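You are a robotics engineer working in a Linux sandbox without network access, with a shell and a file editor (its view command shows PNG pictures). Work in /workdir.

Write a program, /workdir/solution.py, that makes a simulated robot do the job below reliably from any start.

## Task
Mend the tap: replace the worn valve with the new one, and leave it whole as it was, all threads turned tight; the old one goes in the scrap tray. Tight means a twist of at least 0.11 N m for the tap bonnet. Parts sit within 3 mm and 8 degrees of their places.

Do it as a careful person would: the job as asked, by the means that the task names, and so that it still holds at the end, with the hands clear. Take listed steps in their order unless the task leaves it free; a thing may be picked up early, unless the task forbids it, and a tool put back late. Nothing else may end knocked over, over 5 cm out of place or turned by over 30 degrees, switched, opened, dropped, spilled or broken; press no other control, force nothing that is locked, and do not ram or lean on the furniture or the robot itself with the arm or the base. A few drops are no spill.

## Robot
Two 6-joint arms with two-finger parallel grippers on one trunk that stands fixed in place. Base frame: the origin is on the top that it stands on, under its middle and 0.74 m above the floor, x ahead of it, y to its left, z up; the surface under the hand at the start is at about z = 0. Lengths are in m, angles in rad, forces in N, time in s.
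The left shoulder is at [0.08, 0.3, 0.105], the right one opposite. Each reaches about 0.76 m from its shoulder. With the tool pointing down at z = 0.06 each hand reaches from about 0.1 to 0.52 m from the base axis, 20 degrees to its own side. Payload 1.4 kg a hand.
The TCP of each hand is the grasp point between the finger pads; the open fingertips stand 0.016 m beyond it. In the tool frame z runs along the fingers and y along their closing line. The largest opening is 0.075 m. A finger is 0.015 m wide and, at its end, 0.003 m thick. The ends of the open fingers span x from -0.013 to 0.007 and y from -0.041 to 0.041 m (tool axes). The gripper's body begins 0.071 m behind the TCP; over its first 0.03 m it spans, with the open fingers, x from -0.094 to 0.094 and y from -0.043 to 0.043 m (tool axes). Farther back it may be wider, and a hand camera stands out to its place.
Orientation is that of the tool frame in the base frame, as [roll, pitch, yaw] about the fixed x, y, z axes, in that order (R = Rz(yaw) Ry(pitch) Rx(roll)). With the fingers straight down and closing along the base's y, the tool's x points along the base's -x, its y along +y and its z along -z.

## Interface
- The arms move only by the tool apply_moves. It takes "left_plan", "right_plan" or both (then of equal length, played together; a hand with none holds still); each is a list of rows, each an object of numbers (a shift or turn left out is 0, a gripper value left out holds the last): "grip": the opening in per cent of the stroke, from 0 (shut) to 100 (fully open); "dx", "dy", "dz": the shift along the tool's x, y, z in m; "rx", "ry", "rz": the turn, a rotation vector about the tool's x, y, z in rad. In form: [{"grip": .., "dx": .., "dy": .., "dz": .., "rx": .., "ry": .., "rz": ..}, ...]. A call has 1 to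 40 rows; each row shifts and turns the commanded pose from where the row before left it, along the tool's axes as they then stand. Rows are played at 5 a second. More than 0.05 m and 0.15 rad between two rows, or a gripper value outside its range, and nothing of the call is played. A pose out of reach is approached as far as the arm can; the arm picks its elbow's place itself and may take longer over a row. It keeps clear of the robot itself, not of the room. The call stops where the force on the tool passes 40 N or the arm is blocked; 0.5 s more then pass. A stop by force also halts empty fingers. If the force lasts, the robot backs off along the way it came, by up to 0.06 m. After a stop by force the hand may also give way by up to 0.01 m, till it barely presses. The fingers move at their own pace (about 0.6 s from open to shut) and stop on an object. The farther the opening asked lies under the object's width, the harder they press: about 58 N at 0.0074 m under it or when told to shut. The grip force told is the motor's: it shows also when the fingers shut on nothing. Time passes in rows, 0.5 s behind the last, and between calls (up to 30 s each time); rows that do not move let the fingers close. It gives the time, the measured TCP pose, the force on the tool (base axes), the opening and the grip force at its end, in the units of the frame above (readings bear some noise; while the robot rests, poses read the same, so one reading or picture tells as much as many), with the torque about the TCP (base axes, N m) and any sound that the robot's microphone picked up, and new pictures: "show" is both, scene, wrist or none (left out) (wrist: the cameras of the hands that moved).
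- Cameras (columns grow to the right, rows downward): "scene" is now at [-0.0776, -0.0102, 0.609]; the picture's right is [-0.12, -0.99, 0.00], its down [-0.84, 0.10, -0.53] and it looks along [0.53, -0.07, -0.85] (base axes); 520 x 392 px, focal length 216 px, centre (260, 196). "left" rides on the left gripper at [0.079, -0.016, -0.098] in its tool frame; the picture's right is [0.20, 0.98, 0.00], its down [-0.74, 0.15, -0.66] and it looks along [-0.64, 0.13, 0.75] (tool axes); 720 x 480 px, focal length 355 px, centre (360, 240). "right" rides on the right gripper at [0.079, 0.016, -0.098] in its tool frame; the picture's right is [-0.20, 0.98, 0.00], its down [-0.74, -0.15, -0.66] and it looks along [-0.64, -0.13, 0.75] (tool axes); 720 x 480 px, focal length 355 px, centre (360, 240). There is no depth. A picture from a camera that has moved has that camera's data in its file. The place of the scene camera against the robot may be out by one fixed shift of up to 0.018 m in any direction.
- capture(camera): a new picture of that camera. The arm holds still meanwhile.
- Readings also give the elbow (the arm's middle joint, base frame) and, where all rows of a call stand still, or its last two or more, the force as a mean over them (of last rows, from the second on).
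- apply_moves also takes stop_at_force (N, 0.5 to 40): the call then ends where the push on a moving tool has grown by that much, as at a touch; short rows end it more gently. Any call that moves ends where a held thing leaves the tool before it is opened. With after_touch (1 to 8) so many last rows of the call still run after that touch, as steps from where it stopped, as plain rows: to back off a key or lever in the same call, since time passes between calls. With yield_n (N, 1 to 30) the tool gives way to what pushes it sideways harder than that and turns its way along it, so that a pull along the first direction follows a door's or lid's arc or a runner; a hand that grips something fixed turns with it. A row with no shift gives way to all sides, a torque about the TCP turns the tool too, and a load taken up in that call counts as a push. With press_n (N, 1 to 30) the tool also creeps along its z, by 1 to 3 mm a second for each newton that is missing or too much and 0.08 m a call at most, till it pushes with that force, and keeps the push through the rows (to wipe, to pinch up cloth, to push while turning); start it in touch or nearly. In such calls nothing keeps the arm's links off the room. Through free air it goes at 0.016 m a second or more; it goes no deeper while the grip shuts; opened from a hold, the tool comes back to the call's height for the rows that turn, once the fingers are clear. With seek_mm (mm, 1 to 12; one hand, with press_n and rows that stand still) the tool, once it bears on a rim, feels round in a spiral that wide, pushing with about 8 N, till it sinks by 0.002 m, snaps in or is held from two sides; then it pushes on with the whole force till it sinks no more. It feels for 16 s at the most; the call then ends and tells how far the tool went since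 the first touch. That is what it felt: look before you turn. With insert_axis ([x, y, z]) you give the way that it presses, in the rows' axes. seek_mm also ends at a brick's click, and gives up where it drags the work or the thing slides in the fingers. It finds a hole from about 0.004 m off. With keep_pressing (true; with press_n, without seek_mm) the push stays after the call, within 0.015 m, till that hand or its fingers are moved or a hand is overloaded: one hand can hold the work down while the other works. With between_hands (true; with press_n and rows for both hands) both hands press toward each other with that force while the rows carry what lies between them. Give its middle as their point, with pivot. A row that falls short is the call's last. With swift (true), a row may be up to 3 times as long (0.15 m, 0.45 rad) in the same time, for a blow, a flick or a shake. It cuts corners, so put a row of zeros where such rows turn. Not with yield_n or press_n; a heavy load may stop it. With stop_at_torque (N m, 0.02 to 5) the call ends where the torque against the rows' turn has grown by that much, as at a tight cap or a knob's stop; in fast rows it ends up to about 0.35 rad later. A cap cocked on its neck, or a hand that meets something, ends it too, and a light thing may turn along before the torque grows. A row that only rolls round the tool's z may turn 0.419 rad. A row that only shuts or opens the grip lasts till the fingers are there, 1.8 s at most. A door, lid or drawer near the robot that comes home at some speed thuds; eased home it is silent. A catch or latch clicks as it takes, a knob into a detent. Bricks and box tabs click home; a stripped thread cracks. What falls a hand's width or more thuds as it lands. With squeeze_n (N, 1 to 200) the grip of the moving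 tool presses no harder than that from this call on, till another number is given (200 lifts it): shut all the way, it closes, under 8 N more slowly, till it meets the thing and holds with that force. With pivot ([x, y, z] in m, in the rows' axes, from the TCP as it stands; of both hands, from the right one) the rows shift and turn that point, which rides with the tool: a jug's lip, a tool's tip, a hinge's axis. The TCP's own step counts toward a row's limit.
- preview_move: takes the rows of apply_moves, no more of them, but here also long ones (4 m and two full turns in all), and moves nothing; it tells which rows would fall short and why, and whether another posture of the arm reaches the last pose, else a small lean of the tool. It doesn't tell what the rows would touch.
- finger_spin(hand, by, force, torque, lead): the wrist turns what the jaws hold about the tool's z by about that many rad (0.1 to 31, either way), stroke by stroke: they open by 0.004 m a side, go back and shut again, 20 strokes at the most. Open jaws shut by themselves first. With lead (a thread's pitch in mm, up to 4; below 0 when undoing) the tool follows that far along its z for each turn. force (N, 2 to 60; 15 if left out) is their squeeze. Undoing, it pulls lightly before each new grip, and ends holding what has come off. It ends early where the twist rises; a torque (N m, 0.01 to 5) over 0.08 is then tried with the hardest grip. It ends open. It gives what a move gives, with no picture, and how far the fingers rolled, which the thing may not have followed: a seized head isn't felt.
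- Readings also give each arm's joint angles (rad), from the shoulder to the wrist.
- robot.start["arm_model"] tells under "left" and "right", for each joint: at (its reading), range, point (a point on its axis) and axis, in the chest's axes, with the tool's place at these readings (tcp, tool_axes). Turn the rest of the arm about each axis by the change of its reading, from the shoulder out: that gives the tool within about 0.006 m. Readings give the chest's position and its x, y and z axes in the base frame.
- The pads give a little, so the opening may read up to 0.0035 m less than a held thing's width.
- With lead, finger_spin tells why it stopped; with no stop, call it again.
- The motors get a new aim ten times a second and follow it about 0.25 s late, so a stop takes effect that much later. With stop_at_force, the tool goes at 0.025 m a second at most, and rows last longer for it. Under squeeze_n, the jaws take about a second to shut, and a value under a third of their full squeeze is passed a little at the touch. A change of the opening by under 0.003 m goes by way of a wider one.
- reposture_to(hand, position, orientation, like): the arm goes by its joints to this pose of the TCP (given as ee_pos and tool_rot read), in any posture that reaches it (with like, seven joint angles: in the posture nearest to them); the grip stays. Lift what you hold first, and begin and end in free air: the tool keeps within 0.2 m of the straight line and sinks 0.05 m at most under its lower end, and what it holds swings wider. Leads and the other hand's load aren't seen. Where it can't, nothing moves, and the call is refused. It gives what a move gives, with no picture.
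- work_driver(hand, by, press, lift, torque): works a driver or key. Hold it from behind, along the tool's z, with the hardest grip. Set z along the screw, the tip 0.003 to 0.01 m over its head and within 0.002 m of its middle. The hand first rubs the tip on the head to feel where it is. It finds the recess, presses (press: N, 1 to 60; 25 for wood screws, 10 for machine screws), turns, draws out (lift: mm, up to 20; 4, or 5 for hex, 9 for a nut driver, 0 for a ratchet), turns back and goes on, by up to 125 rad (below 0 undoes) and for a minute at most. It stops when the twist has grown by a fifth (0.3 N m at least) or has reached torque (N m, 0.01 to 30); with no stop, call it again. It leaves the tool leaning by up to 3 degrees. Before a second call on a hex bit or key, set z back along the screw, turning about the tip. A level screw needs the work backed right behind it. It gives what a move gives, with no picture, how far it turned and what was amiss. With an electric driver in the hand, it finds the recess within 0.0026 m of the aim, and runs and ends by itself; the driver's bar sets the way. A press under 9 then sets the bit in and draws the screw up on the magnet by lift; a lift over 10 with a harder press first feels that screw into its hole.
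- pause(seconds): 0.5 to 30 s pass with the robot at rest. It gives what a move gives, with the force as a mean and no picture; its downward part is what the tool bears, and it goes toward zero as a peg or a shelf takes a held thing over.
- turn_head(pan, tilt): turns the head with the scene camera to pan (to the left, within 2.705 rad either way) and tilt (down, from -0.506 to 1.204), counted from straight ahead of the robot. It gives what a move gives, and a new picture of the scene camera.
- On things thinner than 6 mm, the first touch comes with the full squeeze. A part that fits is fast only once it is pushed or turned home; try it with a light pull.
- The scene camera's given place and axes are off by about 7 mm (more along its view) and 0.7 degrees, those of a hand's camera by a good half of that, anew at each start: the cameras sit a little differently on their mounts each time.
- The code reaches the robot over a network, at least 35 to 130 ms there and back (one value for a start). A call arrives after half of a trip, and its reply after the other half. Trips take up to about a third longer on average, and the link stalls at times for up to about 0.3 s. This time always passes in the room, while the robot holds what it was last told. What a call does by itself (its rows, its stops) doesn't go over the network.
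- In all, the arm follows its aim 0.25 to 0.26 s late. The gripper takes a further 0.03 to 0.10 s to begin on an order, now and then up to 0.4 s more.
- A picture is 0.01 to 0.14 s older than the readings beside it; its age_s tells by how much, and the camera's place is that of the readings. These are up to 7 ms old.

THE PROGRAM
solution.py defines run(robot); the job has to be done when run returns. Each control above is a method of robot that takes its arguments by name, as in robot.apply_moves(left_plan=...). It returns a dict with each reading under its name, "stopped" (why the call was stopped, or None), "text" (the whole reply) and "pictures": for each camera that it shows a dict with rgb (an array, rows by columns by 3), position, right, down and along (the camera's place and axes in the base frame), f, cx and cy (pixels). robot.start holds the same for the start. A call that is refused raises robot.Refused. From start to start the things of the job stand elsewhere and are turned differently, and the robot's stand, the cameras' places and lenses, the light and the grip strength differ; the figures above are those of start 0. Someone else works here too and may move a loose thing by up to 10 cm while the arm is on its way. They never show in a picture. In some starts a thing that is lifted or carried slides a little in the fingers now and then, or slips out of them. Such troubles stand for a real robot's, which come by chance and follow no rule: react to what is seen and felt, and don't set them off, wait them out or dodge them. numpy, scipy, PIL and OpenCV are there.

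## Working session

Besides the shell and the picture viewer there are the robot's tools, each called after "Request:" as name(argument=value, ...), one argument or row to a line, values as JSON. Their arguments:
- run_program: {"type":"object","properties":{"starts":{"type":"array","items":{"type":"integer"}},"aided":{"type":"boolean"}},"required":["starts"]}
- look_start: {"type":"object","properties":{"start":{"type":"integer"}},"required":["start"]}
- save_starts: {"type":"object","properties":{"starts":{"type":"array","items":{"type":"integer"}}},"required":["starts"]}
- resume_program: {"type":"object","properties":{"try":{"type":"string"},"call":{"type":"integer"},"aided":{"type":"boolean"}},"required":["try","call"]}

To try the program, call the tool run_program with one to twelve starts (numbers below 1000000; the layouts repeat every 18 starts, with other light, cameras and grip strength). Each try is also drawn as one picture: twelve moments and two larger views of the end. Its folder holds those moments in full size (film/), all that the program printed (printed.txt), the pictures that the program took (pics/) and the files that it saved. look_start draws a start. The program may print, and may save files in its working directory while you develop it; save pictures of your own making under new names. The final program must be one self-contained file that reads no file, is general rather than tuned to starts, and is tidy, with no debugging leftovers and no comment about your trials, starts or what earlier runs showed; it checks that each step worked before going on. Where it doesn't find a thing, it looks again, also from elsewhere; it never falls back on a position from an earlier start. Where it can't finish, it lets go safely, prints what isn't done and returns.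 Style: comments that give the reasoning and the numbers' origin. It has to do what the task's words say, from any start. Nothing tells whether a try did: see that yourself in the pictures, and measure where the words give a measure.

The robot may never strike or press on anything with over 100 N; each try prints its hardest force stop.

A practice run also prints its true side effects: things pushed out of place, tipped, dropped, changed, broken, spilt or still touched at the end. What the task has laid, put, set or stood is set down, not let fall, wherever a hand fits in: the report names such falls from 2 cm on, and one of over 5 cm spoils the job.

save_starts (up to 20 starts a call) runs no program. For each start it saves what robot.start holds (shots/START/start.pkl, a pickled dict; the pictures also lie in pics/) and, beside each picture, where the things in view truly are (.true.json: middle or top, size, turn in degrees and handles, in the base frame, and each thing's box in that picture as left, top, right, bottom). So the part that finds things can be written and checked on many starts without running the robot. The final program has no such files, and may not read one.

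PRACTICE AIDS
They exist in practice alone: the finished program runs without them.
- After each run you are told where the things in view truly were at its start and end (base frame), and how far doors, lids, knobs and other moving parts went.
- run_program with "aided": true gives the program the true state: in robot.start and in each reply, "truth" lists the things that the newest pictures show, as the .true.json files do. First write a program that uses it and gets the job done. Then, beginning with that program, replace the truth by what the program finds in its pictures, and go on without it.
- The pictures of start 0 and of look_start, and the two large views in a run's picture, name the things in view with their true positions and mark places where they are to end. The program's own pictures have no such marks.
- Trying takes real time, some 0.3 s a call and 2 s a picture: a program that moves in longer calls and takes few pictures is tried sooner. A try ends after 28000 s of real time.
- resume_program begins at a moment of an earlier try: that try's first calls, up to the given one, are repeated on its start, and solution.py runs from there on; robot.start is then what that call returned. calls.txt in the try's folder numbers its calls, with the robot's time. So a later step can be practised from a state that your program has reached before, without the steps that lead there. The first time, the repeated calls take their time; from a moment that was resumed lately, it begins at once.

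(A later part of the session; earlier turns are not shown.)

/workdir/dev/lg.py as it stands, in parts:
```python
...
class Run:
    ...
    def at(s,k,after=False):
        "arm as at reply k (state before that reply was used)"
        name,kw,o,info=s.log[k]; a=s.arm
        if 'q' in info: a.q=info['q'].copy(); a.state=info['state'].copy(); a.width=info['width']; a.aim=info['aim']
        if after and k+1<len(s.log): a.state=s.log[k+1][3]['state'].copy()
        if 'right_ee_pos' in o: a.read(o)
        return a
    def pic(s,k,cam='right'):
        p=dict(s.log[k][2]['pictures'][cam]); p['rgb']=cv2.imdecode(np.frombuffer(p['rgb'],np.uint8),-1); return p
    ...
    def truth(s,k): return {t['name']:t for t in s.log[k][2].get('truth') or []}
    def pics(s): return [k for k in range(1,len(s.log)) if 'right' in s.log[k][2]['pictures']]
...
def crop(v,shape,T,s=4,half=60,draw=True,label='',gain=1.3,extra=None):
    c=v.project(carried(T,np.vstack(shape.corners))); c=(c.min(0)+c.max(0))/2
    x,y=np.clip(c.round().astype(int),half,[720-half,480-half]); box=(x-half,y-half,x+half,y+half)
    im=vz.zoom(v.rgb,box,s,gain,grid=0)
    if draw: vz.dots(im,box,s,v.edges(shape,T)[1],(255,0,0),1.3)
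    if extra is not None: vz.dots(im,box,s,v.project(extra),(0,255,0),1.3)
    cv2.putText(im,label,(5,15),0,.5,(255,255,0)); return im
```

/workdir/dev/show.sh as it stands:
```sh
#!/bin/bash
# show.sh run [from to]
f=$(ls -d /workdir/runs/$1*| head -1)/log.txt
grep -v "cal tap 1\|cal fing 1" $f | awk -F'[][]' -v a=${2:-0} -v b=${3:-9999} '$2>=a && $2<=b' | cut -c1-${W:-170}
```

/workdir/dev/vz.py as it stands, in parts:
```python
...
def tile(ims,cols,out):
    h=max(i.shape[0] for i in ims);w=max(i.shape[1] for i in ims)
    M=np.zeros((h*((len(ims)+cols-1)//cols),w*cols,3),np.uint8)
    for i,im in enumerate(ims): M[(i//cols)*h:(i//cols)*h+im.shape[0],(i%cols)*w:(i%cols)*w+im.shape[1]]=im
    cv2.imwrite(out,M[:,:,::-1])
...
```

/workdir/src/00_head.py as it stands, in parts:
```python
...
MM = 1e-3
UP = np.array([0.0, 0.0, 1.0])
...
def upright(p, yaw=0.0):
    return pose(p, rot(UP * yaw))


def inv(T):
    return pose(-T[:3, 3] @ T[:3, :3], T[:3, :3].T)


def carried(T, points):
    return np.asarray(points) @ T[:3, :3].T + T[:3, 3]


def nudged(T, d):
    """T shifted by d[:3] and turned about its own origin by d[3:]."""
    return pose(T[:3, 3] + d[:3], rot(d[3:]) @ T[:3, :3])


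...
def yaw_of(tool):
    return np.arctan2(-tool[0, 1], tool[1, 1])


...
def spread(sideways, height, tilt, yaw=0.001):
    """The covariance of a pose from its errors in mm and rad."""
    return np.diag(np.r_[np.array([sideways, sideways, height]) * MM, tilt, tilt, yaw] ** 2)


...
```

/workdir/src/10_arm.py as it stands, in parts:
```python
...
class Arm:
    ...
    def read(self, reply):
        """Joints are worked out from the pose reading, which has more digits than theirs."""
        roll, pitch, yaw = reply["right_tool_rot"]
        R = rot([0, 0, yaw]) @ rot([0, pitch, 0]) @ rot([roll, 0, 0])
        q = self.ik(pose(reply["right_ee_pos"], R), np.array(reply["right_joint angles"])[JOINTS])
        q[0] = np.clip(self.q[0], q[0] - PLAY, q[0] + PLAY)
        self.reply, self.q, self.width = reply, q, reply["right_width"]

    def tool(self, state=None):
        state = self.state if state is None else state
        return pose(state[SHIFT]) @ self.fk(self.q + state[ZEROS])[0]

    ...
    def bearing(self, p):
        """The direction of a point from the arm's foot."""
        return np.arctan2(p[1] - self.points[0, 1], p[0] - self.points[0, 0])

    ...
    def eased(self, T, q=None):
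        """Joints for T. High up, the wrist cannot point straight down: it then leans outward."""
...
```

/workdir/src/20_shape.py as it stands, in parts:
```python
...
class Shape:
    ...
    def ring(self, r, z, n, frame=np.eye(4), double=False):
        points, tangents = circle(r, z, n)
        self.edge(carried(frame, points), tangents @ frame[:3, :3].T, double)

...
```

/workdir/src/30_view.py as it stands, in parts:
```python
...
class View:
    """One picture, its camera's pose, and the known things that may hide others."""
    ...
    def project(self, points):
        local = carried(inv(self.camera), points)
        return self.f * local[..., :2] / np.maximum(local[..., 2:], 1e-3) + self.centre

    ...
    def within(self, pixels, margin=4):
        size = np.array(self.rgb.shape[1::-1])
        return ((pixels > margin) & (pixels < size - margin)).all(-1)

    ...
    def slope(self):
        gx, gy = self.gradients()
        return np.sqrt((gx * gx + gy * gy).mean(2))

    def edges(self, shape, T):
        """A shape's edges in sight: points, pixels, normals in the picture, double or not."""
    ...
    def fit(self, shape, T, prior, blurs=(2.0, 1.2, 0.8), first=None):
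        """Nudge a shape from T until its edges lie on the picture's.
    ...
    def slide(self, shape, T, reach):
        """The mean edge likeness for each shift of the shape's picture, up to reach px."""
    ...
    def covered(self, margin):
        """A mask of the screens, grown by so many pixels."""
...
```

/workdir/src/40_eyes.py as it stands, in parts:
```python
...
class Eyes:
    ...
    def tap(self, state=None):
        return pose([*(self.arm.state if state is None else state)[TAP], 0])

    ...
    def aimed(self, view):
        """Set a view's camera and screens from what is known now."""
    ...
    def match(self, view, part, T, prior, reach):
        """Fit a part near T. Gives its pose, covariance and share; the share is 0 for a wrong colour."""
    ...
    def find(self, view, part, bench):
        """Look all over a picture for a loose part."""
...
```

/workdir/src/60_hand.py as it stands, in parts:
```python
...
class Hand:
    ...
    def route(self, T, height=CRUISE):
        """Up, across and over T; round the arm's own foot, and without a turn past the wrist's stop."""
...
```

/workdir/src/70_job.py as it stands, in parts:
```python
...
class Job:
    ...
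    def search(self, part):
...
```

Request:
run_program(
  starts=[2,3,4,5,8,9],
  aided=true,
)

```text
start 2: the program ran to its end; ended at 444 s after 300 calls; force stops 0; side effects: none; picture: runs/015_start2/film.png
truly, at the start (base frame, m): new valve middle [0.163, -0.059, 0.024], turned -69.0 degrees; tap bonnet middle [0.146, -0.16, 0.104], turned -90.0 degrees; tap lever middle [0.133, -0.16, 0.12], turned -90.0 degrees; tap scrap top [0.235, -0.293, 0.004], turned -76.0 degrees; cover plate middle [0.386, 0.36, 0.015], turned -90.0 degrees; pulley frame middle [0.276, 0.36, 0.038], turned -90.0 degrees; pulley leaflet middle [0.565, 0.36, 0.133], turned -90.0 degrees; cable guard middle [0.336, 0.16, 0.02], turned -90.0 degrees; scrap tray middle [0.235, -0.293, 0.013], turned -76.0 degrees; tap leaflet middle [0.497, -0.109, 0.133], turned -80.0 degrees; pulley wheel middle [0.246, 0.16, 0.01], turned -90.0 degrees; rubber bumper middle [0.161, 0.325, 0.009], turned -90.0 degrees; star knob middle [0.161, 0.255, 0.009], turned -90.0 degrees; short spacer middle [0.156, 0.185, 0.005], turned -90.0 degrees; yellow mailer left lid wing middle [0.264, -0.533, 0.002], turned to 0.0 degrees (shut 90.0, open 0.0); brass bush middle [0.156, 0.12, 0.014], turned -90.0 degrees
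truly, at the end (base frame, m): tap bonnet middle [0.146, -0.16, 0.104], turned 70.0 degrees; tap lever middle [0.133, -0.16, 0.12], turned -90.0 degrees; worn valve middle [0.236, -0.297, 0.028], turned -140.0 degrees; tap scrap top [0.235, -0.293, 0.004], turned -76.0 degrees; cover plate middle [0.386, 0.36, 0.015], turned -90.0 degrees; pulley frame middle [0.276, 0.36, 0.038], turned -90.0 degrees; pulley leaflet middle [0.565, 0.36, 0.133], turned -90.0 degrees; cable guard middle [0.336, 0.16, 0.02], turned -90.0 degrees; scrap tray middle [0.235, -0.293, 0.013], turned -76.0 degrees; pulley wheel middle [0.246, 0.16, 0.01], turned -90.0 degrees; rubber bumper middle [0.161, 0.325, 0.009], turned -90.0 degrees; star knob middle [0.161, 0.255, 0.009], turned -90.0 degrees; short spacer middle [0.156, 0.185, 0.005], turned -90.0 degrees; brass bush middle [0.156, 0.12, 0.014], turned -90.0 degrees; yellow mailer left inner wall middle [0.091, -0.453, 0.002], turned to 0.0 degrees (shut 90.0, open 0.0); tap leaflet middle [0.497, -0.109, 0.133], turned -80.0 degrees
truly, parts that move: yellow mailer left lid wing turns from 90 (shut) to 0 (open) degrees: 0 at the start, 0 to 0 on the way, 0 at the end; yellow mailer left inner wall turns from 90 (shut) to 0 (open) degrees: 0 at the start, 0 to 0 on the way, 0 at the end; yellow mailer left wall top turns from 90 (shut) to 0 (open) degrees: 0 at the start, 0 to 0 on the way, 0 at the end; yellow mailer left back ear turns from 90 (shut) to 0 (open) degrees: 0 at the start, 0 to 0 on the way, 0 at the end

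start 3: the program ran to its end; ended at 504 s after 327 calls; force stops 0; side effects: none; picture: runs/015_start3/film.png
truly, at the start (base frame, m): new valve middle [0.171, -0.144, 0.024], turned -166.0 degrees; tap bonnet middle [0.246, -0.16, 0.104], turned -90.0 degrees; tap lever middle [0.233, -0.16, 0.12], turned -90.0 degrees; tap scrap top [0.213, 0.002, 0.004], turned -61.0 degrees; pulley frame middle [0.376, 0.36, 0.038], turned -90.0 degrees; cover plate middle [0.486, 0.36, 0.015], turned -90.0 degrees; cable guard middle [0.436, 0.16, 0.02], turned -90.0 degrees; rubber bumper middle [0.261, 0.325, 0.009], turned -90.0 degrees; star knob middle [0.261, 0.255, 0.009], turned -90.0 degrees; pulley wheel middle [0.346, 0.16, 0.01], turned -90.0 degrees; tap leaflet middle [0.509, -0.141, 0.133], turned -75.0 degrees; long spacer middle [0.261, 0.395, 0.02], turned -90.0 degrees; short spacer middle [0.256, 0.185, 0.005], turned -90.0 degrees; brass bush middle [0.256, 0.12, 0.014], turned -90.0 degrees; yellow mailer left lid wing middle [0.364, -0.533, 0.002], turned to 0.0 degrees (shut 90.0, open 0.0); pulley leaflet middle [0.665, 0.36, 0.133], turned -90.0 degrees
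truly, at the end (base frame, m): tap bonnet middle [0.246, -0.16, 0.104], turned 61.0 degrees; tap lever middle [0.273, -0.067, 0.009], turned -22.0 degrees; worn valve middle [0.218, -0.001, 0.028], turned -73.0 degrees; tap scrap top [0.213, 0.002, 0.004], turned -61.0 degrees; scrap tray middle [0.213, 0.002, 0.013], turned -61.0 degrees; pulley frame middle [0.376, 0.36, 0.038], turned -90.0 degrees; cover plate middle [0.486, 0.36, 0.015], turned -90.0 degrees; cable guard middle [0.436, 0.16, 0.02], turned -90.0 degrees; rubber bumper middle [0.261, 0.325, 0.009], turned -90.0 degrees; star knob middle [0.261, 0.255, 0.009], turned -90.0 degrees; pulley wheel middle [0.346, 0.16, 0.01], turned -90.0 degrees; brass bush middle [0.256, 0.12, 0.014], turned -90.0 degrees; long spacer middle [0.261, 0.395, 0.02], turned -90.0 degrees; short spacer middle [0.256, 0.185, 0.005], turned -90.0 degrees; tap leaflet middle [0.509, -0.141, 0.133], turned -75.0 degrees; pulley leaflet middle [0.665, 0.36, 0.133], turned -90.0 degrees
truly, parts that move: yellow mailer left lid wing turns from 90 (shut) to 0 (open) degrees: 0 at the start, 0 to 0 on the way, 0 at the end; yellow mailer left inner wall turns from 90 (shut) to 0 (open) degrees: 0 at the start, 0 to 0 on the way, 0 at the end; yellow mailer left wall top turns from 90 (shut) to 0 (open) degrees: 0 at the start, 0 to 0 on the way, 0 at the end
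Not done: the lever could not be picked up

start 4: the program ran to its end; ended at 226 s after 136 calls; force stops 0; side effects: tap insert is still touched; picture: runs/015_start4/film.png
truly, at the start (base frame, m): new valve middle [0.329, 0.025, 0.024], turned 118.0 degrees; tap bonnet middle [0.196, -0.16, 0.104], turned -90.0 degrees; tap lever middle [0.183, -0.16, 0.12], turned -90.0 degrees; tap scrap top [0.297, -0.262, 0.004], turned 146.0 degrees; cover plate middle [0.436, 0.36, 0.015], turned -90.0 degrees; pulley frame middle [0.326, 0.36, 0.038], turned -90.0 degrees; scrap tray middle [0.297, -0.262, 0.013], turned 146.0 degrees; cable guard middle [0.386, 0.16, 0.02], turned -90.0 degrees; pulley wheel middle [0.296, 0.16, 0.01], turned -90.0 degrees; rubber bumper middle [0.211, 0.325, 0.009], turned -90.0 degrees; star knob middle [0.211, 0.255, 0.009], turned -90.0 degrees; pulley leaflet middle [0.615, 0.36, 0.133], turned -90.0 degrees; tap leaflet middle [0.557, -0.125, 0.133], turned -110.0 degrees; short spacer middle [0.206, 0.185, 0.005], turned -90.0 degrees; brass bush middle [0.206, 0.12, 0.014], turned -90.0 degrees; pulley wheel middle [0.296, 0.56, 0.01], turned -90.0 degrees
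truly, at the end (base frame, m): new valve middle [0.329, 0.024, 0.042], turned 118.0 degrees; tap bonnet middle [0.287, -0.099, 0.021], turned -75.0 degrees; tap lever middle [0.153, -0.089, 0.009], turned -20.0 degrees; cover plate middle [0.436, 0.36, 0.015], turned -90.0 degrees; pulley frame middle [0.326, 0.36, 0.038], turned -90.0 degrees; pulley wheel middle [0.296, 0.16, 0.01], turned -90.0 degrees; cable guard middle [0.386, 0.16, 0.02], turned -90.0 degrees; brass bush middle [0.206, 0.12, 0.014], turned -90.0 degrees; short spacer middle [0.206, 0.185, 0.005], turned -90.0 degrees; rubber bumper middle [0.211, 0.325, 0.009], turned -90.0 degrees; star knob middle [0.211, 0.255, 0.009], turned -90.0 degrees; pulley leaflet middle [0.615, 0.36, 0.133], turned -90.0 degrees; tap leaflet middle [0.557, -0.125, 0.133], turned -110.0 degrees; scrap tray middle [0.297, -0.262, 0.013], turned 146.0 degrees; pulley wheel middle [0.296, 0.56, 0.01], turned -90.0 degrees
truly, parts that move: yellow mailer left lid wing turns from 90 (shut) to 0 (open) degrees: 0 at the start, 0 to 0 on the way, 0 at the end; yellow mailer left inner wall turns from 90 (shut) to 0 (open) degrees: 0 at the start, 0 to 0 on the way, 0 at the end
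^^^^^^^^^^^^^^^^^^
  File "solution.py", line 230, in follow
    done = self.play(aims, opening, **options)
  File "solution.py", line 214, in play
    self.read(self.robot.apply_moves(right_plan=rows, **options))
              ~~~~~~~~~~~~~~~~~~~~~~^^^^^^^^^^^^^^^^^^^^^^^^^^^^
  File "solution.py", line 1313, in call
    o=f(**kw); NCALL[0]+=1
           ~~~~~~~~~~~~^^
Refused: row 16 steps farther than a row can; nothing moved

start 5: the program ran to its end; ended at 453 s after 310 calls; force stops 0; side effects: none; picture: runs/015_start5/film.png
truly, at the start (base frame, m): new valve middle [0.203, -0.254, 0.024], turned -31.0 degrees; tap bonnet middle [0.246, -0.16, 0.104], turned -90.0 degrees; tap lever middle [0.233, -0.16, 0.12], turned -90.0 degrees; tap scrap top [0.181, -0.073, 0.004], turned -125.0 degrees; pulley frame middle [0.376, 0.36, 0.038], turned -90.0 degrees; tap leaflet middle [0.498, -0.117, 0.133], turned -96.0 degrees; cover plate middle [0.486, 0.36, 0.015], turned -90.0 degrees; cable guard middle [0.436, 0.16, 0.02], turned -90.0 degrees; rubber bumper middle [0.261, 0.325, 0.009], turned -90.0 degrees; star knob middle [0.261, 0.255, 0.009], turned -90.0 degrees; pulley wheel middle [0.346, 0.16, 0.01], turned -90.0 degrees; long spacer middle [0.261, 0.395, 0.02], turned -90.0 degrees; short spacer middle [0.256, 0.185, 0.005], turned -90.0 degrees; brass bush middle [0.256, 0.12, 0.014], turned -90.0 degrees; pulley leaflet middle [0.665, 0.36, 0.133], turned -90.0 degrees; scrap tray middle [0.181, -0.073, 0.013], turned -125.0 degrees
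truly, at the end (base frame, m): tap bonnet middle [0.246, -0.16, 0.104], turned 63.0 degrees; tap lever middle [0.233, -0.16, 0.12], turned -90.0 degrees; worn valve middle [0.179, -0.07, 0.028], turned -73.0 degrees; tap scrap top [0.181, -0.073, 0.004], turned -125.0 degrees; pulley frame middle [0.376, 0.36, 0.038], turned -90.0 degrees; cover plate middle [0.486, 0.36, 0.015], turned -90.0 degrees; cable guard middle [0.436, 0.16, 0.02], turned -90.0 degrees; rubber bumper middle [0.261, 0.325, 0.009], turned -90.0 degrees; star knob middle [0.261, 0.255, 0.009], turned -90.0 degrees; scrap tray middle [0.181, -0.073, 0.013], turned -125.0 degrees; pulley wheel middle [0.346, 0.16, 0.01], turned -90.0 degrees; long spacer middle [0.261, 0.395, 0.02], turned -90.0 degrees; short spacer middle [0.256, 0.185, 0.005], turned -90.0 degrees; brass bush middle [0.256, 0.12, 0.014], turned -90.0 degrees; tap leaflet middle [0.498, -0.117, 0.133], turned -96.0 degrees; pulley leaflet middle [0.665, 0.36, 0.133], turned -90.0 degrees
truly, parts that move: yellow mailer left inner wall turns from 90 (shut) to 0 (open) degrees: 0 at the start, 0 to 0 on the way, 0 at the end; yellow mailer left wall top turns from 90 (shut) to 0 (open) degrees: 0 at the start, 0 to 0 on the way, 0 at the end

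start 8: the program ran to its end; ended at 477 s after 324 calls; force stops 0; side effects: none; picture: runs/015_start8/film.png
truly, at the start (base frame, m): new valve middle [0.172, -0.218, 0.024], turned -14.0 degrees; tap bonnet middle [0.246, -0.16, 0.104], turned -90.0 degrees; tap lever middle [0.233, -0.16, 0.12], turned -90.0 degrees; tap scrap top [0.255, 0.01, 0.004], turned -20.0 degrees; pulley frame middle [0.376, 0.36, 0.038], turned -90.0 degrees; tap leaflet middle [0.489, -0.136, 0.133], turned -92.0 degrees; cover plate middle [0.486, 0.36, 0.015], turned -90.0 degrees; cable guard middle [0.436, 0.16, 0.02], turned -90.0 degrees; rubber bumper middle [0.261, 0.325, 0.009], turned -90.0 degrees; star knob middle [0.261, 0.255, 0.009], turned -90.0 degrees; pulley wheel middle [0.346, 0.16, 0.01], turned -90.0 degrees; long spacer middle [0.261, 0.395, 0.02], turned -90.0 degrees; short spacer middle [0.256, 0.185, 0.005], turned -90.0 degrees; brass bush middle [0.256, 0.12, 0.014], turned -90.0 degrees; pulley leaflet middle [0.665, 0.36, 0.133], turned -90.0 degrees; scrap tray middle [0.255, 0.01, 0.013], turned -20.0 degrees
truly, at the end (base frame, m): tap bonnet middle [0.246, -0.16, 0.104], turned 58.0 degrees; tap lever middle [0.233, -0.16, 0.12], turned -90.0 degrees; worn valve middle [0.254, 0.007, 0.028], turned -75.0 degrees; tap scrap top [0.255, 0.01, 0.004], turned -20.0 degrees; pulley frame middle [0.376, 0.36, 0.038], turned -90.0 degrees; cover plate middle [0.486, 0.36, 0.015], turned -90.0 degrees; cable guard middle [0.436, 0.16, 0.02], turned -90.0 degrees; rubber bumper middle [0.261, 0.325, 0.009], turned -90.0 degrees; star knob middle [0.261, 0.255, 0.009], turned -90.0 degrees; pulley wheel middle [0.346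, 0.16, 0.01], turned -90.0 degrees; long spacer middle [0.261, 0.395, 0.02], turned -90.0 degrees; short spacer middle [0.256, 0.185, 0.005], turned -90.0 degrees; scrap tray middle [0.255, 0.01, 0.013], turned -20.0 degrees; tap leaflet middle [0.489, -0.136, 0.133], turned -92.0 degrees; brass bush middle [0.256, 0.12, 0.014], turned -90.0 degrees; pulley leaflet middle [0.665, 0.36, 0.133], turned -90.0 degrees
truly, parts that move: yellow mailer left inner wall turns from 90 (shut) to 0 (open) degrees: 0 at the start, 0 to 0 on the way, 0 at the end; yellow mailer left wall top turns from 90 (shut) to 0 (open) degrees: 0 at the start, 0 to 0 on the way, 0 at the end

start 9: the program ran to its end; ended at 436 s after 314 calls; force stops 0; side effects: none; picture: runs/015_start9/film.png
truly, at the start (base frame, m): new valve middle [0.176, -0.127, 0.024], turned -11.0 degrees; tap bonnet middle [0.246, -0.16, 0.104], turned -90.0 degrees; tap lever middle [0.233, -0.16, 0.12], turned -90.0 degrees; tap scrap top [0.276, -0.302, 0.004], turned 131.0 degrees; pulley frame middle [0.376, 0.36, 0.038], turned -90.0 degrees; cover plate middle [0.486, 0.36, 0.015], turned -90.0 degrees; cable guard middle [0.436, 0.16, 0.02], turned -90.0 degrees; scrap tray middle [0.276, -0.302, 0.013], turned 131.0 degrees; rubber bumper middle [0.261, 0.325, 0.009], turned -90.0 degrees; star knob middle [0.261, 0.255, 0.009], turned -90.0 degrees; pulley wheel middle [0.346, 0.16, 0.01], turned -90.0 degrees; long spacer middle [0.261, 0.395, 0.02], turned -90.0 degrees; short spacer middle [0.256, 0.185, 0.005], turned -90.0 degrees; brass bush middle [0.256, 0.12, 0.014], turned -90.0 degrees; tap leaflet middle [0.596, -0.121, 0.133], turned -70.0 degrees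; pulley leaflet middle [0.665, 0.36, 0.133], turned -90.0 degrees
truly, at the end (base frame, m): tap bonnet middle [0.246, -0.16, 0.104], turned 61.0 degrees; tap lever middle [0.233, -0.16, 0.12], turned -90.0 degrees; worn valve middle [0.277, -0.304, 0.028], turned -124.0 degrees; tap scrap top [0.276, -0.302, 0.004], turned 131.0 degrees; pulley frame middle [0.376, 0.36, 0.038], turned -90.0 degrees; cover plate middle [0.486, 0.36, 0.015], turned -90.0 degrees; cable guard middle [0.436, 0.16, 0.02], turned -90.0 degrees; rubber bumper middle [0.261, 0.325, 0.009], turned -90.0 degrees; star knob middle [0.261, 0.255, 0.009], turned -90.0 degrees; pulley wheel middle [0.346, 0.16, 0.01], turned -90.0 degrees; long spacer middle [0.261, 0.395, 0.02], turned -90.0 degrees; short spacer middle [0.256, 0.185, 0.005], turned -90.0 degrees; scrap tray middle [0.276, -0.302, 0.013], turned 131.0 degrees; brass bush middle [0.256, 0.12, 0.014], turned -90.0 degrees; pulley leaflet middle [0.665, 0.36, 0.133], turned -90.0 degrees; pulley wheel middle [0.346, 0.56, 0.01], turned -90.0 degrees
truly, parts that move: yellow mailer left inner wall turns from 90 (shut) to 0 (open) degrees: 0 at the start, 0 to 0 on the way, 0 at the end; yellow mailer left wall top turns from 90 (shut) to 0 (open) degrees: 0 at the start, 0 to 0 on the way, 0 at the end
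```

```bash
cd /workdir; for s in 2 3 4 5 8 9; do echo == $s; dev/show.sh 015_start$s | grep "  !\|see .* 0 \|find \|held 0\|cal .* 0 \|False\|cpu\|search" | cut -c1-140 | sed 's/apply_moves//; s/>move>follow>play//'; done
```

```text
== 2
[5]    cal tap 0 0.44 [ 1.   3.1 -1.7  0.4  5.6  0.4]
[5]    cal tap 0 0.47 [ 0.9  3.2 -1.9 -0.   7.3  1.1]
[5]    find new valve 1 [162.9 -56.1   0.2]
[7]    cal tap 0 0.49 [-1.9 -0.4  0.   3.7  0.9  3.5]
[7]    cal tap 0 0.50 [-2.2 -0.5 -0.7  5.8  9.7  3.5]
[19]   !  lift_off | None | heard: pop
[170]    held 0 0.00 [-2.1  0.2 25.2] [6.7 2.3]
[294]   !  fit_on>lower | None | heard: snap
[300] cpu 17 pics 55
== 3
[5]    find new valve 1 [ 168.9 -152.3    0. ]
[19]   !  lift_off | None | heard: pop
[176]    held 0 0.81 [-1.9 -0.  26.5] [-27.5   7.1]
[283]    see lever 0 0.05 [-0.1 -0.1  0.   0.   0.  -0.1] [328.8 -87.5   0.2] tint -0.08
[283]    find lever 0 None
[283] search lever t=428
[285]    find lever 0 None
[287]    find lever 1 [279.7 -60.6   0. ]
[295]    see lever 0 0.24 [-0.1  0.   1.  -0.8 -0.2 -0.1] [279.9 -60.1   0.2] tint -1.02
[295]    find lever 0 None
[295] search lever t=442
[297]    find lever 0 None
[299]    find lever 0 None
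[301]    find lever 0 None
[303]    find lever 0 None
[305]    find lever 0 None
[307]    find lever 1 [277.8 -59.1   0.2]
[311]    see lever 0 0.26 [1.8 2.  1.2 2.5 0.3 0.1] [277.8 -59.1   0.2] tint -1.19
[311]    find lever 0 None
[311] search lever t=473
[313]    find lever 0 None
[315]    find lever 0 None
[317]    find lever 0 None
[319]    find lever 0 None
[321]    find lever 0 None
[323]    find lever 1 [278.3 -60.2   0.2]
[327]    see lever 0 0.25 [-2.5  2.6  0.1 -6.7 -4.9  0. ] [278.3 -60.2   0.2] tint -1.19
[327]    find lever 0 None
[327] cpu 27 pics 70
== 4
[5]    find new valve 0 None
[7]    find new valve 1 [328.2  19.6  -0.3]
[19]   !  lift_off | None | heard: pop
[30]    cal tap 0 0.22 [-0.4  0.2 -0.2 -0.  -0.3  0.3]
[78]    cal tap 0 0.40 [ 0.3  1.8  0.6  1.1 -0.8  0.5]
[83]    cal tap 0 0.37 [-0.2  1.2  0.9  1.3 -0.4  1.5]
[135] cpu 9 pics 27
== 5
[5]    find new valve 0 None
[7]    find new valve 1 [ 198.1 -255.    -0.3]
[20]   !  lift_off | None | heard: pop
[304]   !  fit_on>lower | None | heard: snap
[310] cpu 16 pics 55
== 8
[5]    cal tap 0 0.47 [-4.2  3.  -0.3 -1.2 -0.8 -0.3]
[5]    find new valve 1 [ 170.3 -215.2   -0.2]
[19]   !  lift_off | None | heard: pop
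[30]    cal tap 0 0.49 [ 0.  -0.7  0.1 -0.6 -1.1 -1. ]
[121]    cal tap 0 0.44 [ 0.  -0.6 -0.1 -0.1  0.3 -0.7]
[165]    held 0 0.00 [-2.9 -0.  25.8] [ 5.7 -3. ]
[318]   !  fit_on>lower | None | heard: snap
[324] cpu 19 pics 61
== 9
[5]    cal tap 0 0.28 [-4.8  3.3 -1.2  1.6 -5.  -0.6]
[5]    cal tap 0 0.45 [-6.7  4.9 -1.  10.7 -1.6  0.6]
[5]    find new valve 1 [ 169.7 -114.9    0.2]
[7]    cal tap 0 0.37 [-0.2 -1.1 -0.7  3.4  1.9  4.6]
[7]    cal tap 0 0.46 [-1.6 -1.5  0.6  8.8  3.6  2.4]
[21]   !  lift_off | None | heard: pop
[23]    cal tap 0 0.47 [-0.9  0.6  0.1  0.3 -1.9  0.7]
[32]    cal tap 0 0.50 [-0.6  0.   0.8  3.1 -1.7 -0.7]
[123]    cal tap 0 0.48 [ 1.5  0.  -0.1  0.7  1.1 -0.5]
[285]    cal tap 0 0.47 [ 0.5 -0.3  0.4  0.2 -0.2 -0.2]
[291]    cal tap 0 0.48 [ 0.3 -0.6  0.4  0.9 -0.5  0.2]
[309]   !  fit_on>lower | None | heard: snap
[314] cpu 18 pics 55
```

```bash
cd /workdir; cat > dev/held.py <<'E'
exec(open('/workdir/dev/lg.py').read())
TN={'lever':'tap lever','bonnet':'tap bonnet','spring':'valve spring','new valve':'new valve','worn valve':'worn valve'}
for rn in sys.argv[1:]:
    r=Run(rn); print(rn,end=''); last=None
    for k in r.pics():
        i=r.log[k][3]; t=r.truth(k)
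        if i.get('held') and TN[i['held'][0]] in t and k+1<len(r.log):
            n=i['held'][0]; x=t[TN[n]]; a=r.at(k,True); T=a.tool(); h=(r.log[k+1][3].get('held') or i['held'])[1]
            if n!=last: print('\n ',k,n,end=': ')
            last=n
            print('%.1f/%.1f%s'%(T[2,3]*1000-x['foot_top_z'][0]*1000,T[2,3]*1000-(T@h)[2,3]*1000,'' if x['tilt']<3 else '(t%d)'%x['tilt']),end=' ')
    print()
E
python3 dev/held.py 015_start{2,3,4,5,8,9}
```

```text
015_start2
  21 lever: 20.6/20.0 19.8/19.9 
  71 bonnet: 21.3/19.9(t3) 19.0/19.5 
  90 spring: 25.2/25.0 29.6/26.3 
  107 worn valve: 43.2/43.5 41.7/43.2 
  130 new valve: 42.4/41.7 41.8/41.9 41.0/42.0 41.1/41.8 
  156 spring: 28.1/25.2 26.1/25.2 26.1/25.2 26.2/25.2 
  186 bonnet: 18.4/19.8 21.2/20.3(t4) 19.9/20.3 20.4/20.3 
  285 lever: 17.8/19.0 17.7/19.0 18.4/19.0 17.8/19.0 
015_start3
  21 lever: 20.0/19.3 20.3/19.3 
  78 bonnet: 21.9/21.3 20.8/21.1 
  95 spring: 25.9/26.3 25.8/26.3 
  112 worn valve: 43.7/43.5 45.3/43.4 
  132 new valve: 44.7/43.7 43.5/43.6 43.2/43.6 43.4/43.5 
  167 spring: 25.3/26.6 26.2/26.6 25.9/26.5 25.5/26.5 
  191 bonnet: 18.7/18.9 19.2/19.4 19.7/19.5 19.3/19.5 18.9/19.6 19.7/19.5 
015_start4
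  21 lever: 20.3/19.8 21.7/19.7 
  74 bonnet: 22.1/20.8 21.2/20.5 
  92 spring: 25.7/25.5 24.8/25.4 
  109 worn valve: 43.7/44.3 42.1/44.0 
015_start5
  22 lever: 19.8/19.4 21.2/19.3 
  77 bonnet: 22.2/21.3 21.6/21.7 
  94 spring: 25.9/26.4 27.6/26.6 
  113 worn valve: 43.3/43.1 44.0/42.9 
  138 new valve: 42.0/42.0 42.2/41.9 41.1/41.9 41.1/42.1 
  169 spring: 28.1/26.2 25.1/26.0 25.3/26.2 24.9/26.7 
  195 bonnet: 20.0/20.0 20.3/20.1 20.1/19.9 20.6/20.2 
  290 lever: 19.5/18.6 19.1/18.5 19.1/18.5 19.2/18.5 
015_start8
  21 lever: 19.9/19.1 20.5/19.0 
  70 bonnet: 21.4/21.0 20.8/21.1 
  87 spring: 25.4/25.9 26.6/25.8 
  104 worn valve: 43.8/44.3 45.8/43.8 
  124 new valve: 44.3/44.0 44.1/43.9 43.8/44.0 43.7/44.1 
  153 spring: 26.3/25.9 25.8/25.8 24.9/25.7 25.1/25.8 
  183 bonnet: 21.2/20.6 20.4/20.8 20.7/20.8 20.9/20.8 20.6/20.8 20.1/20.8 21.1/20.8 21.2/20.8 20.7/20.8 21.1/20.8 
  305 lever: 20.2/19.5 20.6/19.5 19.3/19.5 19.6/19.5 
015_start9
  23 lever: 20.6/19.7 20.2/19.2 
  74 bonnet: 21.7/21.3 23.9/20.7 
  92 spring: 25.5/25.3 26.0/25.4 
  114 worn valve: 41.9/42.9 41.7/42.4 
  136 new valve: 42.7/42.3 41.8/42.3 41.2/42.3 41.5/42.4 
  166 spring: 25.2/24.4 23.3/24.4 23.3/24.4 23.7/25.3(t3) 
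  192 bonnet: 21.8/19.6 18.8/20.0 19.1/20.0 18.5/20.0 
  291 lever: 18.6/18.1 17.1/18.4 17.8/18.5 16.7/18.4 
```

```bash
cd /workdir; cat >> dev/lg.py <<'E'
def job_at(r,k):
    "a Job with the knowledge it had when picture k came"
    class RB:
        start=r.start
        def turn_head(s,**kw): return {'pictures':{'scene':r.pic(1,'scene')}}
    if not hasattr(r,'job'): r.job=Job(RB())
    j=r.job; a=r.at(k); i=r.log[k][3]; cov=j.arm.cov
    j.arm.q,j.arm.state,j.arm.width=a.q.copy(),a.state.copy(),a.width
    by={t.name:t for t in j.eyes.things}
    for t in by.values(): t.place=i['places'].get(t.name)
    j.eyes.stack[:]=[by[n] for n in i['parts']]
    j.eyes.untouched=min(len(l[3]['parts']) for l in r.log[1:k+1] if 'parts' in l[3])
    j.eyes.held=i['held'] and by[i['held'][0]]
    if j.eyes.held: j.eyes.held.in_hand=j.eyes.held.gripped=i['held'][1]
    return j,j.eyes.aimed(View(r.pic(k),None))
E
cat > /tmp/a.py <<'E'
exec(open('/workdir/dev/lg.py').read())
ims=[]
for rn,k in (('015_start9',5),('015_start9',7),('015_start2',5),('015_start4',30),('015_start4',78),('015_start8',5)):
    r=Run(rn); j,v=job_at(r,k); S=v.screens['tap'][0]; T=j.eyes.tap()
    d=v.search(S,T,[np.zeros(6)],15); d,cov,sh=v.fit(S,T,spread(5,5,.02,.02),(3,2,1.2,.8,.8),d)
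    ims.append(crop(v,S,nudged(T,d),s=2,half=110,label=f'{rn} {k} {sh:.2f}',gain=1.2))
vz.tile(ims,3,'/tmp/o.png')
E
python3 /tmp/a.py
```

```text
(no output)
```

View /tmp/o.png

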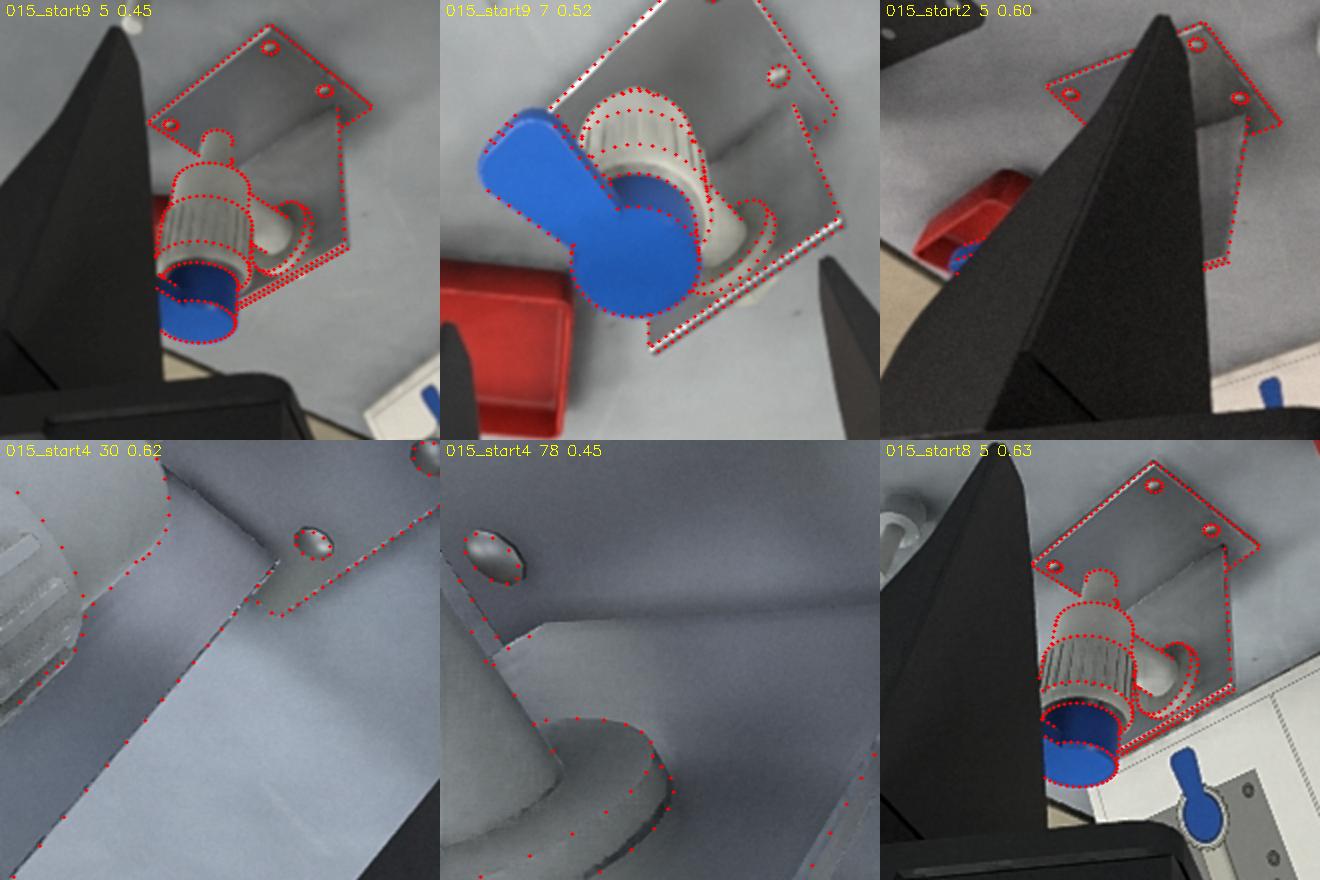

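```bash
cd /workdir; cat > /tmp/a.py <<'E'
exec(open('/workdir/dev/lg.py').read())
r=Run('015_start4'); k=r.pics()[-1]; j,v=job_at(r,k); a=j.arm; print(k,len(r.log),r.log[k][3]['stack'],a.q*57.3)
part=j.valve; yaw=a.bearing(j.eyes.tap()[:3,3])-yaw_of(inv(part.in_hand))
T=j.eyes.tap()@upright(UP*part.entry,yaw)@inv(part.in_hand)
q=a.q
for P in j.hand.route(T):
    q=a.eased(P,q); print(P[:3,3]*1000,round(yaw_of(P),2),q*57.3)
print(a.limits.T*57.3)
for s in (2,3,5,8,9):
    r=Run(f'015_start{s}'); L=[l for l in r.log[1:] if 'screw_on' in l[3]['stack'] and l[3]['stack'][-2:]==['follow','play'] and l[3]['stack'][-3]=='screw_on']
    print(s,[l[2]['right_ft_torque'][2] for l in L[-12:]],len(L))
    L=[l for l in r.log[1:] if l[3]['stack'][-3:]==['undo_bonnet','follow','play']]
    print('   undo',[l[2]['right_ft_torque'][2] for l in L])
E
python3 /tmp/a.py
```

```text
135 136 ['mend', 'pick_up', 'look', 'snap'] [49.  48.9 49.5 83.4 89.3  1.7]
[328.9  21.4  82.6] 0.8 [49.  47.1 48.1 84.9 89.3  1.7]
[328.9  21.4 101.9] 0.8 [49.  39.  56.9 77.8 89.4  1.8]
[328.9  21.4 121.3] 0.8 [49.1 26.1 73.4 62.7 89.5  1.8]
[328.9  21.4 140.6] 0.8 [49.1 31.4 60.4 74.5 89.4  1.8]
[328.9  21.4 160. ] 0.8 [49.1 22.6 70.3 64.9 89.5  1.8]
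[315.8   2.7 160. ] 0.8 [48.8 19.8 73.6 67.1 89.5  1.6]
[302.7 -16.  160. ] 0.79 [48.4 23.7 67.1 78.5 89.5  1.5]
[289.6 -34.7 160. ] 0.79 [48.1 23.4 67.6 83.4 89.4  1.3]
[276.6 -53.5 160. ] 0.79 [47.7 21.2 71.  85.6 89.4  1. ]
[263.5 -72.2 160. ] 0.79 [47.2 18.  75.6 86.5 89.4  0.7]
[250.4 -90.9 160. ] 0.78 [46.7 14.2 80.6 86.8 89.5  0.3]
[ 237.3 -109.6  160. ] 0.78 [46.1  9.4 86.5 86.1 89.5 -0.1]
[ 224.3 -128.4  160. ] 0.78 [45.4  4.4 92.1 85.6 89.5 -0.6]
[ 211.2 -147.1  160. ] 0.77 [44.6 -0.4 97.1 85.5 89.5 -1.3]
[ 198.1 -165.8  160. ] 0.77 [ 43.7  -5.3 101.7  85.8  89.6  -2. ]
[[-148.  -88.    2.  -88.    2. -118.]
 [ 173.  118.  175.   88.  178.  118.]]
2 [0.02, 0.04, 0.06, 0.06, 0.09, 0.08, 0.06, 0.06, 0.12, 0.24, 0.23, 0.65] 44
   undo [-0.06, -0.05, -0.03, -0.08, -0.04, -0.02]
3 [0.09, 0.02, 0.06, 0.06, 0.08, 0.07, 0.09, 0.05, 0.1, 0.18, 0.22, 0.44] 43
   undo [-0.05, -0.04, -0.07, -0.06, -0.04, -0.06]
5 [0.05, 0.09, 0.1, 0.04, 0.07, 0.06, 0.07, 0.06, 0.12, 0.18, 0.2, 0.54] 43
   undo [-0.04, -0.04, -0.07, -0.02, -0.05, -0.01]
8 [0.02, 0.04, 0.06, 0.06, 0.05, 0.05, 0.01, 0.05, 0.08, 0.15, 0.25, 0.43] 43
   undo [-0.05, -0.05, -0.02, -0.02, -0.09, 0.0]
9 [0.06, 0.08, 0.07, 0.05, 0.01, 0.03, 0.05, 0.05, 0.11, 0.18, 0.23, 0.36] 44
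   undo [-0.02, -0.06, -0.06, -0.06, -0.03, -0.03]
```

```bash
cd /workdir; cat > dev/moves.py <<'E'
exec(open('/workdir/dev/lg.py').read())
TN={'lever':'tap lever','bonnet':'tap bonnet','spring':'valve spring','new valve':'new valve','worn valve':'worn valve','tray':'scrap tray'}
for rn in sys.argv[1:]:
    r=Run(rn); last={}
    for k in range(1,len(r.log)):
        i=r.log[k][3]; t=r.truth(k)
        if i.get('held'): last.pop(i['held'][0],None)
        if not r.log[k][2]['pictures']: continue
        for n,tn in TN.items():
            if tn in t and not(i.get('held') and i['held'][0]==n):
                c=np.array(t[tn]['centre'])
                if n in last and np.linalg.norm(c-last[n][1])>.003: print(rn,n,'moved between',last[n][0],k,last[n][1]*1000,c*1000,last[n][2],t[tn]['yaw'],t[tn]['tilt'],i['stack'][1:3])
                last[n]=(k,c,t[tn]['yaw'])
E
python3 dev/moves.py 014_start{0,1} 015_start{2,3,4,5,8,9}
```

```text
014_start0 lever moved between 273 275 [240. -71.   9.] [303. -51.   9.] -38.0 -25.0 0 ['pick_up', 'look']
014_start1 new valve moved between 172 174 [ 244. -211.   98.] [ 247. -210.   97.] -178.0 -178.0 0 ['screw_on', 'enter']
015_start3 lever moved between 281 283 [328. -97.   9.] [276. -68.   9.] -3.0 -24.0 0 ['pick_up', 'look']
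```

```bash
cd /workdir; cat > /tmp/a.py <<'E'
exec(open('/workdir/dev/lg.py').read())
import re,collections
D=collections.defaultdict(list)
for f in glob.glob('runs/015*/log.txt'):
    for l in open(f):
        m=re.search(r'(see [a-z ]+|held|cal tap|cal fing) [01] (0\.\d+)',l)
        if m: D[m[1]].append(float(m[2]))
for k,v in D.items(): print(k,len(v),np.percentile(v,[0,5,25,50,100])*100)
rng=np.random.default_rng(0); W=collections.defaultdict(list)
for s in (2,4,8,9):
    r=Run(f'015_start{s}')
    for k in r.pics()[1::2]:
        j,v=job_at(r,k); S=v.screens['tap'][0]; T=j.eyes.tap()
        if len(v.edges(S,T)[0])>100:
            for size in (3,10):
                a=rng.uniform(0,6.3); T2=nudged(T,np.r_[size*MM*np.cos(a),size*MM*np.sin(a),0,0,0,0])
                d,_,sh=v.fit(S,T2,spread(1,1,.005,.005),(3,2,1.2,.8,.8))
                if np.linalg.norm((nudged(T2,d)[:3,3]-T[:3,3]))>2*MM: W[f'tap{size}'].append(sh)
        if k<125 and not j.eyes.held:
            for p in (j.spring,j.bonnet,j.valve):
                if p.place is None and p in j.eyes.stack or p is j.valve and p.place is not None and not v.within(v.project(p.place[:3,3]),-60):
                    old=p.place; best=[0]; m=j.eyes.match
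                    def mm(*a):
                        o=m(*a); best.append(o[2]); return o
                    j.eyes.match=mm; j.eyes.find(v,p,j.bench); del j.eyes.match; p.place=old; W['find '+p.name].append(max(best))
                    if max(best)>.42: print(s,k,p.name,max(best))
for k,v in W.items(): print('wrong',k,len(v),np.percentile(v,[0,50,90,97,100])*100)
E
python3 /tmp/a.py
```

```text
cal fing 41 [85. 88. 93. 95. 98.]
cal tap 230 [22. 47. 59. 68. 86.]
held 133 [ 0.  57.6 71.  77.  94. ]
see lever 25 [ 5.  24.2 67.  80.  93. ]
see bonnet 21 [54. 55. 57. 67. 79.]
see spring 21 [50. 55. 62. 73. 88.]
see worn valve 6 [68.  69.5 75.5 80.5 88. ]
see new valve 18 [67.  69.5 74.5 78.  83. ]
2 5 spring 0.4290171
2 5 bonnet 0.44686794
2 9 spring 0.5288655
2 13 spring 0.51463795
2 13 bonnet 0.5137545
2 30 spring 0.73687804
2 30 bonnet 0.46989003
2 80 spring 0.48498905
2 99 new valve 0.46270567
2 116 new valve 0.48410934
4 5 spring 0.4284682
4 30 spring 0.75082946
4 83 spring 0.4320088
8 5 spring 0.5585657
8 9 spring 0.4806779
8 30 spring 0.64584816
8 30 bonnet 0.43030736
8 79 spring 0.6383578
8 79 new valve 0.42640233
8 113 new valve 0.44480276
9 9 spring 0.54532003
9 13 spring 0.47886077
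9 32 spring 0.48784664
9 83 spring 0.5326247
wrong tap3 25 [ 7.5 28.5 42.7 52.8 64. ]
wrong tap10 66 [ 6.9 15.8 22.9 25.4 31.1]
wrong find spring 20 [ 0.  48.6 65.5 74.3 75.1]
wrong find bonnet 16 [ 0.  35.8 45.8 49.4 51.4]
wrong find new valve 12 [23.6 39.6 46.1 47.7 48.4]
```

```bash
cd /workdir; cat > /tmp/a.py <<'E'
exec(open('/workdir/dev/lg.py').read())
import collections
def feats(v,p,T):
    like=v.slide(p.shape,T,0)[0,0]
    keep=v.screens; v.screens={'x':(p.shape,T)}; ring=v.covered(10)&~v.covered(4); v.screens={k:s for k,s in keep.items() if k!=p.name}
    free=ring&~v.covered(4); v.screens=keep
    return like,(v.slope()[free]>.03).mean() if free.any() else 1,free.sum()/ring.sum(),len(v.edges(p.shape,T)[0])
W=collections.defaultdict(list); ims=[]
for s in (2,3,4,5,8,9):
    r=Run(f'015_start{s}')
    for k in r.pics()[1:-1]:
        j,v=job_at(r,k)
        if j.eyes.held: continue
        for p in (j.spring,j.bonnet,j.valve,j.lever):
            if p.place is not None and v.within(v.project(p.place[:3,3]),40) and carried(inv(v.camera),p.place[:3,3])[2]>0:
                T,cov,sh=j.eyes.match(v,p,p.place,spread(4,1.2,.01,.05),12)
                if len(v.edges(p.shape,T)[0])>30 and not(s==3 and p is j.lever and k>280): W['+'+p.name].append((sh,*feats(v,p,T)))
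            elif k<125 and p is not j.lever and (p.place is not None or p in j.eyes.stack):
                old=p.place; best=[(None,None,0)]; m=j.eyes.match
                def mm(*a):
                    o=m(*a); best.append(o); return o
                j.eyes.match=mm; j.eyes.find(v,p,j.bench); del j.eyes.match; p.place=old; j.eyes.aimed(v)
                for T,_,sh in best:
                    if sh>.42: W['-'+p.name].append((sh,*feats(v,p,T)))
                T,_,sh=max(best,key=lambda b:b[2])
                if sh>.5 and len(ims)<18: ims.append(crop(v,p.shape,T,s=2,half=50,label=f'{p.name[:3]} {sh:.2f}'))
for k in sorted(W):
    a=np.array(W[k]); print(k,len(a)); print((np.percentile(a,[0,5,25,50,75,95,100],axis=0)*[100,100,100,100,1]).T.round())
pickle.dump(dict(W),open('/tmp/W.pkl','wb')); vz.tile(ims,6,'/tmp/o.png')
E
python3 /tmp/a.py
```

```text
+bonnet 59
[[ 43.  51.  58.  70.  75.  79.  83.]
 [ 24.  29.  33.  35.  35.  37.  38.]
 [  0.   1.   4.   8.  17.  21.  24.]
 [ 53.  61. 100. 100. 100. 100. 100.]
 [ 88.  96. 137. 138. 138. 139. 140.]]
+lever 62
[[  0.   1.  78.  84.  90.  97.  98.]
 [ 18.  42.  46.  48.  50.  52.  55.]
 [  0.   4.   8.  12.  20.  27.  30.]
 [ 14.  24.  64.  93. 100. 100. 100.]
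 [ 31.  41.  64.  84.  91.  92.  94.]]
+new valve 43
[[ 32.  64.  71.  76.  79.  83.  87.]
 [ 19.  28.  34.  36.  37.  39.  40.]
 [  0.   1.   3.   5.   9.  14.  47.]
 [ 28.  40.  98. 100. 100. 100. 100.]
 [ 32.  46. 109. 110. 111. 112. 112.]]
+spring 34
[[ 34.  54.  64.  71.  79.  84.  88.]
 [ 17.  29.  32.  34.  38.  39.  43.]
 [  0.   0.   2.   5.   9.  19.  20.]
 [ 44.  60. 100. 100. 100. 100. 100.]
 [ 37.  53.  54.  54.  54.  54.  55.]]
-bonnet 23
[[ 42.  43.  44.  45.  48.  61.  63.]
 [ 21.  22.  26.  29.  32.  36.  38.]
 [  1.   6.  26.  33.  42.  63.  68.]
 [ 19.  37.  45.  60.  66. 100. 100.]
 [ 30.  34.  46.  80. 110. 140. 140.]]
-new valve 38
[[ 43.  44.  46.  51.  64.  79.  80.]
 [ 19.  21.  24.  28.  36.  39.  41.]
 [  5.   7.  11.  22.  38.  52.  71.]
 [ 15.  20.  41.  59. 100. 100. 100.]
 [ 15.  18.  39.  59. 104. 112. 112.]]
-spring 108
[[ 42.  43.  48.  53.  61.  74.  90.]
 [ 21.  24.  26.  29.  33.  41.  55.]
 [  0.   5.  16.  29.  48.  61.  77.]
 [ 17.  33.  52.  91. 100. 100. 100.]
 [ 15.  20.  31.  53.  54.  55.  55.]]
```

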